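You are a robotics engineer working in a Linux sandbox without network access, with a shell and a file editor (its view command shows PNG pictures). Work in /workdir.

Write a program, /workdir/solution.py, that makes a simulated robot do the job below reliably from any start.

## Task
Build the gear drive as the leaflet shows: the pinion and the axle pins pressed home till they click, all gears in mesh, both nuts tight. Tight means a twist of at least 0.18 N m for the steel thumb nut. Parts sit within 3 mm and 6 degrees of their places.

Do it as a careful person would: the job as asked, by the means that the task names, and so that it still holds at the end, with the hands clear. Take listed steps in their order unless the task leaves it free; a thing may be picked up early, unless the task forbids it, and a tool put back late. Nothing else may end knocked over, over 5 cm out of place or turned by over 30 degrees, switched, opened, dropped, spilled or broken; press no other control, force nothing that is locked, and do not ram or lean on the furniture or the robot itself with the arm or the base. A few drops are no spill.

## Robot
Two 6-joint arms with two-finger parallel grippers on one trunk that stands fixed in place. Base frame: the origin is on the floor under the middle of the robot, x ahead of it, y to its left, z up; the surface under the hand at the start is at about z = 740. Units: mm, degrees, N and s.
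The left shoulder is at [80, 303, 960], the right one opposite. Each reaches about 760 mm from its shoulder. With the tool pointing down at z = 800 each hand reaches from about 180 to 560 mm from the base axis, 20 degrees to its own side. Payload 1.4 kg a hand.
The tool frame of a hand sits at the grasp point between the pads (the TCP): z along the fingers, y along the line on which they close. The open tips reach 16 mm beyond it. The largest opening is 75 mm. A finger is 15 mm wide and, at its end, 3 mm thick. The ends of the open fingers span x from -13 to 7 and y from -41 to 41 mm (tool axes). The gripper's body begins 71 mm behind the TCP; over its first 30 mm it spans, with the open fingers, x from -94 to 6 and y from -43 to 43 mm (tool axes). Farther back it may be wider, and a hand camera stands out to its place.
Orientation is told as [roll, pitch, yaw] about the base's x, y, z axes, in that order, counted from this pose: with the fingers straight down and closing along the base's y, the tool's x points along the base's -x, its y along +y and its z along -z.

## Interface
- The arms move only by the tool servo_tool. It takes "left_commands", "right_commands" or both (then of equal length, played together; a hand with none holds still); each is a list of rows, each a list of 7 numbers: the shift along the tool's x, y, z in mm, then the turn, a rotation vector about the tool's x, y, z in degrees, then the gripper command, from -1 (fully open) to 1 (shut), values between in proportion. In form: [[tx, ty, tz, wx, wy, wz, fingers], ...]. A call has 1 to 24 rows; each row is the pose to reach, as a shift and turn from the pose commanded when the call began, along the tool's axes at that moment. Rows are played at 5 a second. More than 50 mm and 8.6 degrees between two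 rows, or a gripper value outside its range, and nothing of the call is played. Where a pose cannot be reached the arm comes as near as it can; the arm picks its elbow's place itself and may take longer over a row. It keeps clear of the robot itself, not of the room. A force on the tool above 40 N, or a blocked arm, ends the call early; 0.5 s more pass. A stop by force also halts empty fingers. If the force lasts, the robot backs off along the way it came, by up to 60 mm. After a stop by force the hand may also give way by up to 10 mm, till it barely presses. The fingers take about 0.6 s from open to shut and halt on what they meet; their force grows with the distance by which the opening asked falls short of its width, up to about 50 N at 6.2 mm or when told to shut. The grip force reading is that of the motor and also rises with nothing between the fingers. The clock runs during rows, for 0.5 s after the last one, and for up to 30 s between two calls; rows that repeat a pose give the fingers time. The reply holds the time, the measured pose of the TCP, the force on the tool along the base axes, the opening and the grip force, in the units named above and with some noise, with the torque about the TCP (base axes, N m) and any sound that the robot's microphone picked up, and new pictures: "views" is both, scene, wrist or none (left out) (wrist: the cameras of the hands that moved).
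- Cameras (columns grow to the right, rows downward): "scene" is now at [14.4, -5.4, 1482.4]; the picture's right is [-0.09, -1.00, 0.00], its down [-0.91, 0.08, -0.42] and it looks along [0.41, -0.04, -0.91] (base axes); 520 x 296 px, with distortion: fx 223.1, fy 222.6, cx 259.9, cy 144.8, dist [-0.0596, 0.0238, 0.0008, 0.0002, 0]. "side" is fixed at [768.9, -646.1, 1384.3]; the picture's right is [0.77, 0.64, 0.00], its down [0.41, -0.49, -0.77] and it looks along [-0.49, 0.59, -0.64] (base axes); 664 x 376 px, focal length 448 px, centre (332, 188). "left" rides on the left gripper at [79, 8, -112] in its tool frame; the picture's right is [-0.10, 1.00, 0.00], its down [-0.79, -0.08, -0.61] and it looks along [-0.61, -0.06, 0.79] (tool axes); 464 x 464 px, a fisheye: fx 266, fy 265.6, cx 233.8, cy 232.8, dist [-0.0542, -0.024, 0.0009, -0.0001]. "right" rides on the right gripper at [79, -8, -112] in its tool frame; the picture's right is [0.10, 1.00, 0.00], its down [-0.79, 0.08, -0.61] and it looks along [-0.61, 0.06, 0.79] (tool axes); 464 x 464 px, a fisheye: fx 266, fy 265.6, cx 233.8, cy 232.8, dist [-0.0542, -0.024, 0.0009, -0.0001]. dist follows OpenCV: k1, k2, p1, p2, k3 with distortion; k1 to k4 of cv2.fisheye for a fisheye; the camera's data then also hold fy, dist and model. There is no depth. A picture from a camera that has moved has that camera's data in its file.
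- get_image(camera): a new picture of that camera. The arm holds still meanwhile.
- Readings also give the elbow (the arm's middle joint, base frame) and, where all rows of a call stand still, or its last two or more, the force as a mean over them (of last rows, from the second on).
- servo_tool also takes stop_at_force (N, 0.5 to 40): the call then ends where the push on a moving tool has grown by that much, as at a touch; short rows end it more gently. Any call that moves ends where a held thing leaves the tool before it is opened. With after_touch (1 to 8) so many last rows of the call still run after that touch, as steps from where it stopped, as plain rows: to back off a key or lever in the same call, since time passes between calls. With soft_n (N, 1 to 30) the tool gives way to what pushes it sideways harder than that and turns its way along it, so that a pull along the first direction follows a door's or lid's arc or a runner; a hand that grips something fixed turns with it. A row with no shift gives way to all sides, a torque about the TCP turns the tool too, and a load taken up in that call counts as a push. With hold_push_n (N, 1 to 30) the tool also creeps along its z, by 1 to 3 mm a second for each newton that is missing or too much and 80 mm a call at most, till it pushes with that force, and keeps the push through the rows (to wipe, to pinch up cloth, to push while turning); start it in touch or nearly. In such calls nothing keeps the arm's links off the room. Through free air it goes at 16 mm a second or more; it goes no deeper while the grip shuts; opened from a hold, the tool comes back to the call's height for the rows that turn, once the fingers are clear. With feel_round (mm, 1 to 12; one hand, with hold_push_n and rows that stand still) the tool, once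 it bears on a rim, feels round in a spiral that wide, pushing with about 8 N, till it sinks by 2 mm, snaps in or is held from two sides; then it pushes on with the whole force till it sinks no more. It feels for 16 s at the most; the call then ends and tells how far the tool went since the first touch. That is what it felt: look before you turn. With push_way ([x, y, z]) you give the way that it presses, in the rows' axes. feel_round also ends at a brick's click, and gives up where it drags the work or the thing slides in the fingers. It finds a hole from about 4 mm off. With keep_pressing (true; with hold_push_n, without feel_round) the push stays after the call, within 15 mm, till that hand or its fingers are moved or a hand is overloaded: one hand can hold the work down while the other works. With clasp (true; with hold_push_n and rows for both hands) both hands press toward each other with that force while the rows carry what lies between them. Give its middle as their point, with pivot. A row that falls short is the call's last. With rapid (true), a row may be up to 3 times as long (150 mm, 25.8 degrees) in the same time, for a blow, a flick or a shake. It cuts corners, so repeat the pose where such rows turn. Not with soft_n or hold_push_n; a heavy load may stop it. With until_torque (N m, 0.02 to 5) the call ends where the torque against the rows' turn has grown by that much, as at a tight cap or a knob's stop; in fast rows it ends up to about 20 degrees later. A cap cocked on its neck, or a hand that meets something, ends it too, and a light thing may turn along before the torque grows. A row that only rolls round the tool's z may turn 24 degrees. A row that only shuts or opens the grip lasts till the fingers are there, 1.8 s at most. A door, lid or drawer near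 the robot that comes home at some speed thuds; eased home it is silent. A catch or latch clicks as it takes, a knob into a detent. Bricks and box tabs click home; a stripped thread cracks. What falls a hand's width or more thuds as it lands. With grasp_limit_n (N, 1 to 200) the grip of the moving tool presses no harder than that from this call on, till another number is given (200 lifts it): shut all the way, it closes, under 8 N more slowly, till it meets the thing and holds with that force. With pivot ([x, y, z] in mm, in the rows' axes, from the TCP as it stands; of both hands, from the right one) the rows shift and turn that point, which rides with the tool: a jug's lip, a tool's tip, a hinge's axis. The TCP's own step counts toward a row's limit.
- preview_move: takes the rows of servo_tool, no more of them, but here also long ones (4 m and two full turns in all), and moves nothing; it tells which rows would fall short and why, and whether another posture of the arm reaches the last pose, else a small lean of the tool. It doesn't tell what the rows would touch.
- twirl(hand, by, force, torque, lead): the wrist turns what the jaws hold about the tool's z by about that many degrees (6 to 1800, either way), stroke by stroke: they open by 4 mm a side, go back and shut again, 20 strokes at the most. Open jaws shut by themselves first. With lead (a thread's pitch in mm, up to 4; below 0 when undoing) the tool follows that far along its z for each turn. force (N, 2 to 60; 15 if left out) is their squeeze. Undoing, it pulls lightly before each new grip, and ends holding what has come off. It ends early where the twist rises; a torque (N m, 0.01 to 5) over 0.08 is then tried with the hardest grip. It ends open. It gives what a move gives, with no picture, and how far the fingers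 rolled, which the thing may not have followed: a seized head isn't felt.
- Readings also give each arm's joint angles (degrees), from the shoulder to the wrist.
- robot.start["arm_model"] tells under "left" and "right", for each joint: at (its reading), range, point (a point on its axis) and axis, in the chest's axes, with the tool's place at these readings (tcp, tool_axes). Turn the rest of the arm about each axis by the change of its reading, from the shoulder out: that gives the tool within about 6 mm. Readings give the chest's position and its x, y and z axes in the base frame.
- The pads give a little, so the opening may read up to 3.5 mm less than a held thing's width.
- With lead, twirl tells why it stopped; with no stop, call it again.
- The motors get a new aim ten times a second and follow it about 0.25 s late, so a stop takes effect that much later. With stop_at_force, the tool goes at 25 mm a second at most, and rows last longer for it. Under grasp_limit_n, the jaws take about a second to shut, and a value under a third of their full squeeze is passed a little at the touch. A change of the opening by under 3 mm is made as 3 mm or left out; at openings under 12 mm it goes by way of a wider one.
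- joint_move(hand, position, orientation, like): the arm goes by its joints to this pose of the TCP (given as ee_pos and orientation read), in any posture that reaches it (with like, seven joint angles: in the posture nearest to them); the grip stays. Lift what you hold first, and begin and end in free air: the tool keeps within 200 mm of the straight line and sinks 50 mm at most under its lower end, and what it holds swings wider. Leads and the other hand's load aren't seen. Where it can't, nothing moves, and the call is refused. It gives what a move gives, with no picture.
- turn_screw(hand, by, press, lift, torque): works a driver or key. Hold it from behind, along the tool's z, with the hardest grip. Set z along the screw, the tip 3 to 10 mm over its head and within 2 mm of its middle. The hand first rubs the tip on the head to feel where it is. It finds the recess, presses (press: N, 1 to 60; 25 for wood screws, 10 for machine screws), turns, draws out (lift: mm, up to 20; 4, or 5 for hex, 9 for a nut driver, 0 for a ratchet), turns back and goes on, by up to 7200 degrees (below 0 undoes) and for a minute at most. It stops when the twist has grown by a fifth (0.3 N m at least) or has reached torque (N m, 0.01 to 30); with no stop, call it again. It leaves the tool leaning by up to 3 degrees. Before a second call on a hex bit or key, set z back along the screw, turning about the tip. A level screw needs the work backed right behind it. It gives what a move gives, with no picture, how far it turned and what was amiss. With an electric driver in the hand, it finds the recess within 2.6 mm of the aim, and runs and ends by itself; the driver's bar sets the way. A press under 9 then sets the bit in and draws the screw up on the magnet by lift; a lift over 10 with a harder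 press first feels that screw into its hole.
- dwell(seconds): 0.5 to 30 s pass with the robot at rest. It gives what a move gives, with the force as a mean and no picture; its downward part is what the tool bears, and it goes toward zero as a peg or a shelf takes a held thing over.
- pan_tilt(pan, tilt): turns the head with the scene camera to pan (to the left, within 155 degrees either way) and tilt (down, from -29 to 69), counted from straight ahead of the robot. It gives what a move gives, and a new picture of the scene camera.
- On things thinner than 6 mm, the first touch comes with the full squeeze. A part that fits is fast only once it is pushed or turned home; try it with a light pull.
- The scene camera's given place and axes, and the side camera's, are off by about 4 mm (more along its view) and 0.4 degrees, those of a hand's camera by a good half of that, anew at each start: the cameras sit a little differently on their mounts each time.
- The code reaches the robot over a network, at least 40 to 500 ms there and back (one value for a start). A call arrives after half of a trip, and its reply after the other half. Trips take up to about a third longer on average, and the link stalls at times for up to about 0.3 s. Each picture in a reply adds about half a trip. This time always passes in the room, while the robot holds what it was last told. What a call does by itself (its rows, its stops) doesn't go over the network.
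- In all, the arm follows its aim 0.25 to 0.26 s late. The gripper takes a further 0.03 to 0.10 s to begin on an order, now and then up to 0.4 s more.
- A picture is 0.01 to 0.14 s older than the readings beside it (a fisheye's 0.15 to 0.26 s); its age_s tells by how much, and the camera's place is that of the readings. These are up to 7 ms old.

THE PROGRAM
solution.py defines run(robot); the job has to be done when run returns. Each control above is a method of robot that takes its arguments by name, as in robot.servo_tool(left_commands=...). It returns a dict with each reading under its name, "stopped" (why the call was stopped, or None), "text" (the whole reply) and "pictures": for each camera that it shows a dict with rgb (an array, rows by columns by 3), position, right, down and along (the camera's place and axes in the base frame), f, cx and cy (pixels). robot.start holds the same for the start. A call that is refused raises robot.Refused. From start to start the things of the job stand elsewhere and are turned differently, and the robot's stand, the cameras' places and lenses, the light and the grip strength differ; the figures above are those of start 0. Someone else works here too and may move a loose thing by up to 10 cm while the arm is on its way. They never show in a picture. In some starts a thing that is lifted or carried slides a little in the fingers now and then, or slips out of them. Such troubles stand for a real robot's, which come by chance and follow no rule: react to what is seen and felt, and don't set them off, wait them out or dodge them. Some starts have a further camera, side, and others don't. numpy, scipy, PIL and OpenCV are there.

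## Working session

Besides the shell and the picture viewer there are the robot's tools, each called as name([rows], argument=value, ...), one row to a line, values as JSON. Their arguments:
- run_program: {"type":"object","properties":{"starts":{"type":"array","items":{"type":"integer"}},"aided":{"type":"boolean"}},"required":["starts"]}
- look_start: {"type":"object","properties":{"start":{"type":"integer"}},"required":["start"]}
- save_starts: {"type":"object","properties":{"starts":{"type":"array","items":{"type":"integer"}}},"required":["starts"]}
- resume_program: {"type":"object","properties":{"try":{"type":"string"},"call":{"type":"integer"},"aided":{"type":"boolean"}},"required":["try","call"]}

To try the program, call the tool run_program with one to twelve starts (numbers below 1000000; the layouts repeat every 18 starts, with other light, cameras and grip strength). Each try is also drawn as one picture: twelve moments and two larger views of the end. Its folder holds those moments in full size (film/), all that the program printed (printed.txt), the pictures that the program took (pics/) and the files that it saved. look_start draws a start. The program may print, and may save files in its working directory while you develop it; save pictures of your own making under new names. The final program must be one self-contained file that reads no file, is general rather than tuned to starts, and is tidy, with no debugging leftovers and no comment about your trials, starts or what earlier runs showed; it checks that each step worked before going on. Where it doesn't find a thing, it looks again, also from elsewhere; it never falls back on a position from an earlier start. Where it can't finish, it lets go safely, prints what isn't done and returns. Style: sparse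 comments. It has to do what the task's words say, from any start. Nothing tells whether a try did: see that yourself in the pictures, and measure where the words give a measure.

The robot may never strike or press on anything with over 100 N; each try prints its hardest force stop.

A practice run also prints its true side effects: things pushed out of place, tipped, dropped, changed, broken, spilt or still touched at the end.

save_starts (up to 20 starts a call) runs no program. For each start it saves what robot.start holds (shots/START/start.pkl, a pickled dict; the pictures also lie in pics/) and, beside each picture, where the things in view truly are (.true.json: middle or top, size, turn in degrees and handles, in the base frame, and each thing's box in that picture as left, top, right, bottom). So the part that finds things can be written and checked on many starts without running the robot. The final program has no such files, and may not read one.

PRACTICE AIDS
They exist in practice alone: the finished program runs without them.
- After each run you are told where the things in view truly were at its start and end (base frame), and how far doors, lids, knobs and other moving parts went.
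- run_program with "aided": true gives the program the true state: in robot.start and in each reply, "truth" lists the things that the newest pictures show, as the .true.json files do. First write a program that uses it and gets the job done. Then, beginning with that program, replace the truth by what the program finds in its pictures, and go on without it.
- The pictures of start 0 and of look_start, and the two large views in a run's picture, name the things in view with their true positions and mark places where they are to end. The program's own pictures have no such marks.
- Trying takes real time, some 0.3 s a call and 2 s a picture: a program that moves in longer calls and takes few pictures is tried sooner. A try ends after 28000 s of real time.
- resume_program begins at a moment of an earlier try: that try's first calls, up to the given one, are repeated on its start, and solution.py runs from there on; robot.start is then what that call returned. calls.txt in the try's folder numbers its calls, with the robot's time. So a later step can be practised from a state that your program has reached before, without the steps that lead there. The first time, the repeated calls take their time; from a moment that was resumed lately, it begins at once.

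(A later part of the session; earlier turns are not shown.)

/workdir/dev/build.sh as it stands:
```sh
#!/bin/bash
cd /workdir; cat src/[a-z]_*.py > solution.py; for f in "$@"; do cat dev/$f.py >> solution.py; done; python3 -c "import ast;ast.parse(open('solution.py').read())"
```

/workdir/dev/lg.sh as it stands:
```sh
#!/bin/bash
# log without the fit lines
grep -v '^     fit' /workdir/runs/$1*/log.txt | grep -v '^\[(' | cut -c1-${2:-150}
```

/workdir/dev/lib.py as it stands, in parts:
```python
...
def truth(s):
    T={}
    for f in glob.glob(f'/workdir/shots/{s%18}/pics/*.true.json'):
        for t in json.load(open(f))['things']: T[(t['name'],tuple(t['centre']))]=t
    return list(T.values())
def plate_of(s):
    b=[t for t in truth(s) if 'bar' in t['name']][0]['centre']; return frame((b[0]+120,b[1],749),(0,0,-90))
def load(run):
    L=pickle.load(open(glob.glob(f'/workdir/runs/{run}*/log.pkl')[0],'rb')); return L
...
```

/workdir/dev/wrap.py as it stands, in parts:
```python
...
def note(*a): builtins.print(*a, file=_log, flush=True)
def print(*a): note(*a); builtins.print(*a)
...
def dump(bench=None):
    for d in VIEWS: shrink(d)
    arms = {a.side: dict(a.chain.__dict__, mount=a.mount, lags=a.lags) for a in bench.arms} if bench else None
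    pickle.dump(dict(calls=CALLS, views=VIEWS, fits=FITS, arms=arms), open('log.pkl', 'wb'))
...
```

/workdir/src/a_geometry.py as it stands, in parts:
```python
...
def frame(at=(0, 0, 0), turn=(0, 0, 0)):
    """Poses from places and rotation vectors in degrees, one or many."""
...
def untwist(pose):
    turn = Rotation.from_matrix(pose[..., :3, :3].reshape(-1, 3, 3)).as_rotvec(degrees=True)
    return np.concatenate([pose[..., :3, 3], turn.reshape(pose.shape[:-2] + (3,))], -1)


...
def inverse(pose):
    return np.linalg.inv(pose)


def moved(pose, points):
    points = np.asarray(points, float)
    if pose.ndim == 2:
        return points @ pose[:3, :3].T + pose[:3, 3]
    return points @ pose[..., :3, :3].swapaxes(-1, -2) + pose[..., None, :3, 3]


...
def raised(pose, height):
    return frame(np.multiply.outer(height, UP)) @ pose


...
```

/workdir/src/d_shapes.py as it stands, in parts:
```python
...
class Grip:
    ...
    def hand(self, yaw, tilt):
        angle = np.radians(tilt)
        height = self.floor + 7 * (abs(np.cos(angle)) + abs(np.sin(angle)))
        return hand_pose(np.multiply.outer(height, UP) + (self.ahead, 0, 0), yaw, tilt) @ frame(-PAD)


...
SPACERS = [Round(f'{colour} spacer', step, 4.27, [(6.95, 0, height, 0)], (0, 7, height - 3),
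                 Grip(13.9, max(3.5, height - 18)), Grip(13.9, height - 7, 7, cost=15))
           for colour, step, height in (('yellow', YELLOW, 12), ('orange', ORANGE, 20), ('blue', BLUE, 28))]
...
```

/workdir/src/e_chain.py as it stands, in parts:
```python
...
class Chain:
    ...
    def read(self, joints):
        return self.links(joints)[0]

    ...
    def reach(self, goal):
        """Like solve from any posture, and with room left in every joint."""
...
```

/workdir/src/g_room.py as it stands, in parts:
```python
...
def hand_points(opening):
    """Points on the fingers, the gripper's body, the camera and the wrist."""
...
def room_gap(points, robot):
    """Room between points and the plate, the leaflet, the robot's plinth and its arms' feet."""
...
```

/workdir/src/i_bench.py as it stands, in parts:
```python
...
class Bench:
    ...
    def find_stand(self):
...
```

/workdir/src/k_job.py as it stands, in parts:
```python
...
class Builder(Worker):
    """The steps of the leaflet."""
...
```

run_program(starts=[0])

```text
start 0: the program ran to its end; ended at 46 s after 274 calls; force stops 0; side effects: none; picture: runs/024_start0/film.png
truly, at the start (base frame, mm): red gear motor middle [278.0, -335.0, 767.0], turned -74.0 degrees; yellow spacer middle [171.0, 101.0, 755.0], turned -55.0 degrees; yellow gear middle [451.0, 53.0, 765.0], turned -70.0 degrees; orange spacer middle [543.0, -79.0, 759.0], turned -168.0 degrees; orange gear middle [292.0, 261.0, 761.0], turned -123.0 degrees; blue spacer middle [252.0, 40.0, 763.0], turned 8.0 degrees; blue gear middle [444.0, -84.0, 757.0], turned 132.0 degrees; black sleeve middle [480.0, 185.0, 779.0], turned 30.0 degrees; black sleeve middle [258.0, 123.0, 779.0], turned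 178.0 degrees; bridge bar middle [220.0, -110.0, 764.0], turned -90.0 degrees; white pinion middle [494.0, -274.0, 758.0], turned -71.0 degrees; axle pin middle [340.0, -310.0, 783.0], turned -90.0 degrees; axle pin middle [340.0, -360.0, 783.0], turned -90.0 degrees; axle pin middle [340.0, -410.0, 783.0], turned -90.0 degrees; steel thumb nut middle [406.0, -423.0, 755.0], turned 0.0 degrees; steel thumb nut middle [240.0, -448.0, 755.0], turned 70.0 degrees
truly, at the end (base frame, mm): red gear motor middle [278.0, -335.0, 767.0], turned -74.0 degrees; yellow spacer middle [171.0, 101.0, 755.0], turned -55.0 degrees; yellow gear middle [451.0, 53.0, 765.0], turned -70.0 degrees; orange spacer middle [543.0, -79.0, 759.0], turned -168.0 degrees; orange gear middle [292.0, 261.0, 761.0], turned -123.0 degrees; blue spacer middle [252.0, 40.0, 763.0], turned 8.0 degrees; blue gear middle [444.0, -84.0, 757.0], turned 132.0 degrees; black sleeve middle [480.0, 185.0, 779.0], turned 30.0 degrees; black sleeve middle [258.0, 123.0, 779.0], turned 178.0 degrees; bridge bar middle [220.0, -110.0, 764.0], turned -90.0 degrees; white pinion middle [494.0, -274.0, 758.0], turned -71.0 degrees; axle pin middle [340.0, -310.0, 783.0], turned -90.0 degrees; axle pin middle [340.0, -360.0, 783.0], turned -90.0 degrees; axle pin middle [340.0, -410.0, 783.0], turned -90.0 degrees; steel thumb nut middle [406.0, -423.0, 755.0], turned 0.0 degrees; steel thumb nut middle [240.0, -448.0, 755.0], turned 70.0 degrees
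```

```bash
cd /workdir; dev/lg.sh 024 700
```

```text
{'stopped': None, 'text': "left hand would fall short: row 5, 6 (row 5: the arm would meet the robot's body; short by 48.0 mm and 0.0 degrees; no clear posture reaches the last pose from here)", 'left hand would fall short': "row 5, 6 (row 5: the arm would meet the robot's body; short by 48.0 mm and 0.0 degrees; no clear posture reaches the last pose from here)"}
l 171 -35     0    1|    0    6|    0   11|    0   15|    0   11|    0    6|    0    1
{'stopped': None, 'text': "left hand would fall short: row 5, 6 (row 5: the arm would meet the robot's body; short by 48.0 mm and 0.0 degrees; no clear posture reaches the last pose from here)", 'left hand would fall short': "row 5, 6 (row 5: the arm would meet the robot's body; short by 48.0 mm and 0.0 degrees; no clear posture reaches the last pose from here)"}
l 171 -25     0   -2|    0    3|    0    8|    0   13|    0    8|    0    3|    0   -2
{'stopped': None, 'text': "left hand would fall short: row 5, 6 (row 5: the arm would meet the robot's body; short by 48.0 mm and 0.0 degrees; no clear posture reaches the last pose from here)", 'left hand would fall short': "row 5, 6 (row 5: the arm would meet the robot's body; short by 48.0 mm and 0.0 degrees; no clear posture reaches the last pose from here)"}
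l 171 -16     0   -8|    0    0|    0    5|    0   10|    0    5|    0    0|    0   -8
{'stopped': None, 'text': "left hand would fall short: row 5, 6 (row 5: the arm would meet the robot's body; short by 49.0 mm and 0.0 degrees; no clear posture reaches the last pose from here)", 'left hand would fall short': "row 5, 6 (row 5: the arm would meet the robot's body; short by 49.0 mm and 0.0 degrees; no clear posture reaches the last pose from here)"}
l 171  -8     0  -16|    0   -6|    0    2|    0    7|    0    2|    0   -6|    0  -16
{'stopped': None, 'text': "left hand would fall short: row 5, 6 (row 5: the arm would meet the robot's body; short by 49.0 mm and 0.0 degrees; no clear posture reaches the last pose from here)", 'left hand would fall short': "row 5, 6 (row 5: the arm would meet the robot's body; short by 49.0 mm and 0.0 degrees; no clear posture reaches the last pose from here)"}
l 171   0     0  -21|    0  -16|    0   -6|    0    4|    0   -6|    0  -16|    0  -21
{'stopped': None, 'text': "left hand would fall short: row 5, 6 (row 5: the arm would meet the robot's body; short by 49.0 mm and 0.0 degrees; no clear posture reaches the last pose from here)", 'left hand would fall short': "row 5, 6 (row 5: the arm would meet the robot's body; short by 49.0 mm and 0.0 degrees; no clear posture reaches the last pose from here)"}
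l 171   8     0  -25|    0  -22|    0  -17|    0   -7|    0  -17|    0  -22|    0  -25
{'stopped': None, 'text': "left hand would fall short: row 5, 6 (row 5: the arm would meet the robot's body; short by 49.0 mm and 0.0 degrees; no clear posture reaches the last pose from here)", 'left hand would fall short': "row 5, 6 (row 5: the arm would meet the robot's body; short by 49.0 mm and 0.0 degrees; no clear posture reaches the last pose from here)"}
l 171  16     0  -32|    0  -29|    0  -25|    0  -18|    0  -25|    0  -29|    0  -32
{'stopped': None, 'text': "left hand would fall short: row 5, 6 (row 5: the arm would meet the robot's body; short by 48.0 mm and 0.0 degrees; no clear posture reaches the last pose from here; it does with the tool turned by [-1.0, 14.0, -6.0] degrees about the base axes)", 'left hand would fall short': "row 5, 6 (row 5: the arm would meet the robot's body; short by 48.0 mm and 0.0 degrees; no clear posture reaches the last pose from here; it does with the tool turned by [-1.0, 14.0, -6.0] degrees about the base axes)"}
l 181 -35     0   11|    0   15|    0   17|    0   23|    0   19|    0   15|    0   11
{'stopped': None, 'text': "left hand would fall short: row 5, 6 (row 5: the arm would meet the robot's body; short by 48.0 mm and 0.0 degrees; no clear posture reaches the last pose from here; it does with the tool turned by [-1.0, 29.0, -9.0] degrees about the base axes)", 'left hand would fall short': "row 5, 6 (row 5: the arm would meet the robot's body; short by 48.0 mm and 0.0 degrees; no clear posture reaches the last pose from here; it does with the tool turned by [-1.0, 29.0, -9.0] degrees about the base axes)"}
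l 181 -25     0    8|    0   13|    0   18|    0   22|    0   18|    0   13|    0    8
{'stopped': None, 'text': "left hand would fall short: row 5, 6 (row 5: the arm would meet the robot's body; short by 48.0 mm and 0.0 degrees; no clear posture reaches the last pose from here)", 'left hand would fall short': "row 5, 6 (row 5: the arm would meet the robot's body; short by 48.0 mm and 0.0 degrees; no clear posture reaches the last pose from here)"}
l 181 -16     0    2|    0   10|    0   15|    0   20|    0   15|    0   10|    0    2
{'stopped': None, 'text': "left hand would fall short: row 5, 6 (row 5: the arm would meet the robot's body; short by 48.0 mm and 0.0 degrees; no clear posture reaches the last pose from here)", 'left hand would fall short': "row 5, 6 (row 5: the arm would meet the robot's body; short by 48.0 mm and 0.0 degrees; no clear posture reaches the last pose from here)"}
l 181  -8     0   -6|    0    4|    0   12|    0   17|    0   12|    0    4|    0   -6
{'stopped': None, 'text': "left hand would fall short: row 5, 6 (row 5: the arm would meet the robot's body; short by 48.0 mm and 0.0 degrees; no clear posture reaches the last pose from here)", 'left hand would fall short': "row 5, 6 (row 5: the arm would meet the robot's body; short by 48.0 mm and 0.0 degrees; no clear posture reaches the last pose from here)"}
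l 181   0     0  -14|    0   -6|    0    4|    0   13|    0    4|    0   -6|    0  -14
{'stopped': None, 'text': "left hand would fall short: row 6 (row 6: the arm would meet the robot's body; short by 21.0 mm and 0.0 degrees; no clear posture reaches the last pose from here; it does with the tool turned by [-11.0, 11.0, -1.0] degrees about the base axes)", 'left hand would fall short': "row 6 (row 6: the arm would meet the robot's body; short by 21.0 mm and 0.0 degrees; no clear posture reaches the last pose from here; it does with the tool turned by [-11.0, 11.0, -1.0] degrees about the base axes)"}
l 181   8     0  -21|    0  -15|    0   -7|   21   -2|    0   -7|    0  -15|    0  -21
l 181  16     0  -25|    0  -25|    0  -18|   60  -18|    0  -18|    0  -25|    0  -25
l 191 -35     0   17|    0   17|    0   17|    0   30|    0   28|    0   24|    0   21
l 191 -25     0   18|    0   23|    0   27|    0   31|    0   27|    0   23|    0   18
l 191 -16     0   12|    0   20|    0   25|    0   29|    0   25|    0   20|    0   12
l 191  -8     0    4|   51   14|    0   22|    0   22|    0   22|   51   14|    0    4
l 191   0     0   -4|    0    4|    0   13|    0   13|    0   13|    0    4|    0   -4
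l 191   8     0  -11|    0   -7|   49   -2|    0   -2|   49   -2|    0   -7|    0  -11
l 191  16     0  -19|    0  -18|    0  -18|   25  -18|    0  -18|    0  -18|    0  -19
r 171 -35     0    1|    0    6|    0   11|    0   15|  ---   11|  ---    6|  ---    1
r 171 -25     0   -2|    0    3|    0    8|    0   13|    0    8|  ---    3|  ---   -2
r 171 -16     0   -8|    0    0|    0    5|    0   10|    0    5|    0    0|    0   -8
r 171  -8     0  -16|    0   -6|    0    2|    0    7|    0    2|    0   -6|    0  -16
r 171   0   ---  -21|    0  -16|    0   -6|    0    4|    0   -6|    0  -16|    0  -21
r 171   8   ---  -25|    0  -22|    0  -17|    0   -7|    0  -17|    0  -22|    0  -25
r 171  16   ---  -32|    0  -29|    0  -25|    0  -18|    0  -25|    0  -29|    0  -32
r 181 -35     0   11|    0   15|    0   17|    0   23|  ---   19|  ---   15|  ---   11
r 181 -25     0    8|    0   13|    0   18|    0   22|    0   18|  ---   13|  ---    8
r 181 -16     0    2|    0   10|    0   15|    0   20|    0   15|    0   10|    0    2
r 181  -8     0   -6|    0    4|    0   12|    0   17|    0   12|    0    4|    0   -6
r 181   0   ---  -14|    0   -6|    0    4|    0   13|    0    4|    0   -6|    0  -14
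r 181   8   ---  -21|    0  -15|    0   -7|   33   -2|    0   -7|    0  -15|    0  -21
r 181  16   ---  -25|    0  -25|    0  -18|    0  -18|    0  -18|    0  -25|    0  -25
r 191 -35     0   17|    0   17|    0   17|    0   30|  ---   28|  ---   24|  ---   21
r 191 -25     0   18|    0   23|    0   27|    0   31|    0   27|  ---   23|  ---   18
r 191 -16     0   12|    0   20|    0   25|    0   29|    0   25|    0   20|   56   12
r 191  -8     0    4|    0   14|    0   22|    0   22|    0   22|    0   14|    0    4
r 191   0     0   -4|    0    4|    0   13|    0   13|    0   13|    0    4|    0   -4
r 191   8   ---  -11|    0   -7|   53   -2|    0   -2|   56   -2|    0   -7|    0  -11
r 191  16   ---  -19|    0  -18|    0  -18|   30  -18|    0  -18|    0  -18|    0  -19
```

```bash
cd /workdir; cat > dev/x7.py <<'E'
def run(robot):
    b = Builder(robot); b.find_stand(); D=[]
    for arm in b.arms:
        arm.chain.errors[:] = 0; S = arm.chain.stand
        for X in (171,181,191,206) if arm.side=='left' else (171,):
          for tilt in (-35,-25,-16,-8,0,8):
            out=[]
            for yaw in (45,60,75,90,105,120):
                p = moved(S,(X,101,749))
                pose = frame(p)@SPACERS[0].grips[0].hand(np.array(yaw),np.array(tilt))
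                q,ok = arm.chain.reach(raised(pose,np.array([120,0])))
                g = room_gap(moved(pose,hand_points(24)),S).min()
                if not ok[-1]: out.append(f'-{g:3.0f}'); continue
                path=np.vstack([np.linspace(arm.aim,q[0],5)[1:],q[1:]])
                rows = untwist(inverse(arm.chain.read(arm.aim)) @ arm.chain.read(path))
                r = robot.preview_move(**{f'{arm.side}_commands': np.c_[rows, np.full(len(rows), 0.36)].tolist()})
                out.append(f'{"X" if "fall short" in r["text"] else " "}{g:3.0f}'); D.append((arm.side,X,tilt,yaw,q[1],arm.chain.read(q[1]),r['text']))
            note(arm.side[0],X,f'{tilt:3}','|'.join(out))
    note(set(d[-1] for d in D if 'fall short' not in d[-1])); pickle.dump(D,open('D.pkl','wb'))
E
dev/build.sh wrap x7
```

```text
(no output)
```

run_program(starts=[0])

```text
start 0: the program ran to its end; ended at 31 s after 178 calls; force stops 0; side effects: none; picture: runs/025_start0/film.png
truly, at the start (base frame, mm): red gear motor middle [278.0, -335.0, 767.0], turned -74.0 degrees; yellow spacer middle [171.0, 101.0, 755.0], turned -55.0 degrees; yellow gear middle [451.0, 53.0, 765.0], turned -70.0 degrees; orange spacer middle [543.0, -79.0, 759.0], turned -168.0 degrees; orange gear middle [292.0, 261.0, 761.0], turned -123.0 degrees; blue spacer middle [252.0, 40.0, 763.0], turned 8.0 degrees; blue gear middle [444.0, -84.0, 757.0], turned 132.0 degrees; black sleeve middle [480.0, 185.0, 779.0], turned 30.0 degrees; black sleeve middle [258.0, 123.0, 779.0], turned 178.0 degrees; bridge bar middle [220.0, -110.0, 764.0], turned -90.0 degrees; white pinion middle [494.0, -274.0, 758.0], turned -71.0 degrees; axle pin middle [340.0, -310.0, 783.0], turned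 -90.0 degrees; axle pin middle [340.0, -360.0, 783.0], turned -90.0 degrees; axle pin middle [340.0, -410.0, 783.0], turned -90.0 degrees; steel thumb nut middle [406.0, -423.0, 755.0], turned 0.0 degrees; steel thumb nut middle [240.0, -448.0, 755.0], turned 70.0 degrees
truly, at the end (base frame, mm): red gear motor middle [278.0, -335.0, 767.0], turned -74.0 degrees; yellow spacer middle [171.0, 101.0, 755.0], turned -55.0 degrees; yellow gear middle [451.0, 53.0, 765.0], turned -70.0 degrees; orange spacer middle [543.0, -79.0, 759.0], turned -168.0 degrees; orange gear middle [292.0, 261.0, 761.0], turned -123.0 degrees; blue spacer middle [252.0, 40.0, 763.0], turned 8.0 degrees; blue gear middle [444.0, -84.0, 757.0], turned 132.0 degrees; black sleeve middle [480.0, 185.0, 779.0], turned 30.0 degrees; black sleeve middle [258.0, 123.0, 779.0], turned 178.0 degrees; bridge bar middle [220.0, -110.0, 764.0], turned -90.0 degrees; white pinion middle [494.0, -274.0, 758.0], turned -71.0 degrees; axle pin middle [340.0, -310.0, 783.0], turned -90.0 degrees; axle pin middle [340.0, -360.0, 783.0], turned -90.0 degrees; axle pin middle [340.0, -410.0, 783.0], turned -90.0 degrees; steel thumb nut middle [406.0, -423.0, 755.0], turned 0.0 degrees; steel thumb nut middle [240.0, -448.0, 755.0], turned 70.0 degrees
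```

```bash
cd /workdir; dev/lg.sh 025 300
```

```text
l 171 -35 X  1|X  7|X 11|X 15|X 11|X  6
l 171 -25 X -2|X  3|X  8|X 13|X  8|X  3
l 171 -16 X -8|X  0|X  5|X 10|X  5|X  0
l 171  -8 X-16|X -6|X  2|X  7|X  2|X -6
l 171   0 X-21|X-16|X -6|   4|X -6|X-16
l 171   8 X-25|X-22|X-17|X -7|X-17|X-22
l 181 -35 X 11|X 15|X 17|  23|X 19|X 15
l 181 -25 X  8|X 13|X 18|  22|X 18|X 13
l 181 -16 X  2|X 10|X 15|  20|X 15|X 10
l 181  -8 X -6|X  4|X 12|  17|X 12|X  4
l 181   0 X-14|X -6|X  4|  13|X  4|X -6
l 181   8 X-21|X-15|X -7|X -2|X -7|X-15
l 191 -35 X 17|X 17|  17|  30|  28|X 24
l 191 -25 X 18|X 23|  27|  31|  27|X 23
l 191 -16 X 12|X 20|  25|  29|  25|X 20
l 191  -8 X  4|X 14|  22|  22|  22|X 14
l 191   0 X -4|X  4|  13|  13|  13|X  4
l 191   8 X-11|X -7|X -2|  -2|X -2|X -7
l 206 -35   17|  17|  17|  30|  41|  38
l 206 -25   33|  37|  38|  45|  41|  37
l 206 -16   27|  30|  31|  32|  31|  30
l 206  -8   19|  22|  22|  22|  22|  22
l 206   0 X 11|  13|  13|  13|  13|  13
l 206   8 X -2|X -2|  -2|  -2|  -2|X -2
r 171 -35 X  1|X  7|X 11|X 15|- 11|-  6
r 171 -25 X -2|X  3|X  8|X 13|X  8|-  3
r 171 -16 X -8|X  0|X  5|X 10|X  5|X  0
r 171  -8 X-16|X -6|X  2|X  7|X  2|X -6
r 171   0 --21|X-16|X -6|X  4|X -6|X-16
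r 171   8 --25|X-22|X-17|X -7|X-17|X-22
{'every row is in reach'}
```

```bash
cd /workdir; cat > /tmp/a.py <<'E'
exec(open('/workdir/dev/lib.py').read())
for s in range(18):
    P=plate_of(s)
    print(s,P[:2,3],[(t['name'],t['centre'][:2]) for t in truth(s) if t['centre'][0]<215 and 'bar' not in t['name']])
E
python3 /tmp/a.py; python3 - <<'E'
import pickle
D=pickle.load(open('/workdir/runs/025_start0/D.pkl','rb'))
for d in D:
    if d[1]==171 and d[3]==90: print(d[0],d[2],d[5][:3,3].round(1),d[6][:150])
E
```

```text
0 [ 340. -110.] [('yellow spacer', [171.0, 101.0])]
1 [490. -10.] []
2 [440.  40.] []
3 [440. -60.] []
4 [340.  40.] [('steel thumb nut', [185.0, -144.0])]
5 [340.  40.] [('black sleeve', [172.0, 137.0]), ('steel thumb nut', [203.0, -227.0])]
6 [390. -10.] []
7 [440. -10.] []
8 [490.  90.] []
9 [390.  40.] []
10 [490. -60.] []
11 [490.  40.] []
12 [490. -60.] []
13 [440. -10.] []
14 [440. -60.] []
15 [390. -10.] []
16 [490. -60.] []
17 [390. -60.] []
left -35 [176.2 101.  769.6] left hand would fall short: row 5 (row 5: the arm would meet the robot's body; short by 102.0 mm and 0.0 degrees; another posture of the arm reaches t
left -25 [174.8 101.  770. ] left hand would fall short: row 5 (row 5: the arm would meet the robot's body; short by 103.0 mm and 0.0 degrees; another posture of the arm reaches t
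left -16 [173.5 101.  769.8] left hand would fall short: row 5 (row 5: the arm would meet the robot's body; short by 104.0 mm and 0.0 degrees; another posture of the arm reaches t
left -8 [172.3 101.  769.3] left hand would fall short: row 5 (row 5: the arm would meet the robot's body; short by 104.0 mm and 0.0 degrees; another posture of the arm reaches t
left 0 [171.  101.  768.5] every row is in reach
left 8 [169.7 101.  769.3] left hand would fall short: row 5 (row 5: the arm would meet the robot's body; short by 92.0 mm and 0.0 degrees; no clear posture reaches the last pos
right -35 [176.2 101.  769.6] right hand would fall short: row 5 (row 5: the arm would meet the robot's body; short by 88.0 mm and 2.0 degrees; another posture of the arm reaches t
right -25 [174.8 101.  770. ] right hand would fall short: row 5 (row 5: the arm would meet the robot's body; short by 98.0 mm and 0.0 degrees; another posture of the arm reaches t
right -16 [173.5 101.  769.8] right hand would fall short: row 5 (row 5: the arm would meet the robot's body; short by 99.0 mm and 0.0 degrees; another posture of the arm reaches t
right -8 [172.3 101.  769.3] right hand would fall short: row 5 (row 5: the arm would meet the robot's body; short by 100.0 mm and 0.0 degrees; another posture of the arm reaches 
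right 0 [171.  101.  768.5] right hand would fall short: row 5 (row 5: the arm would meet the robot's body; short by 102.0 mm and 0.0 degrees; another posture of the arm reaches 
right 8 [169.7 101.  769.3] right hand would fall short: row 5 (row 5: the arm would meet the robot's body; short by 97.0 mm and 0.0 degrees; no clear posture reaches the last po
```

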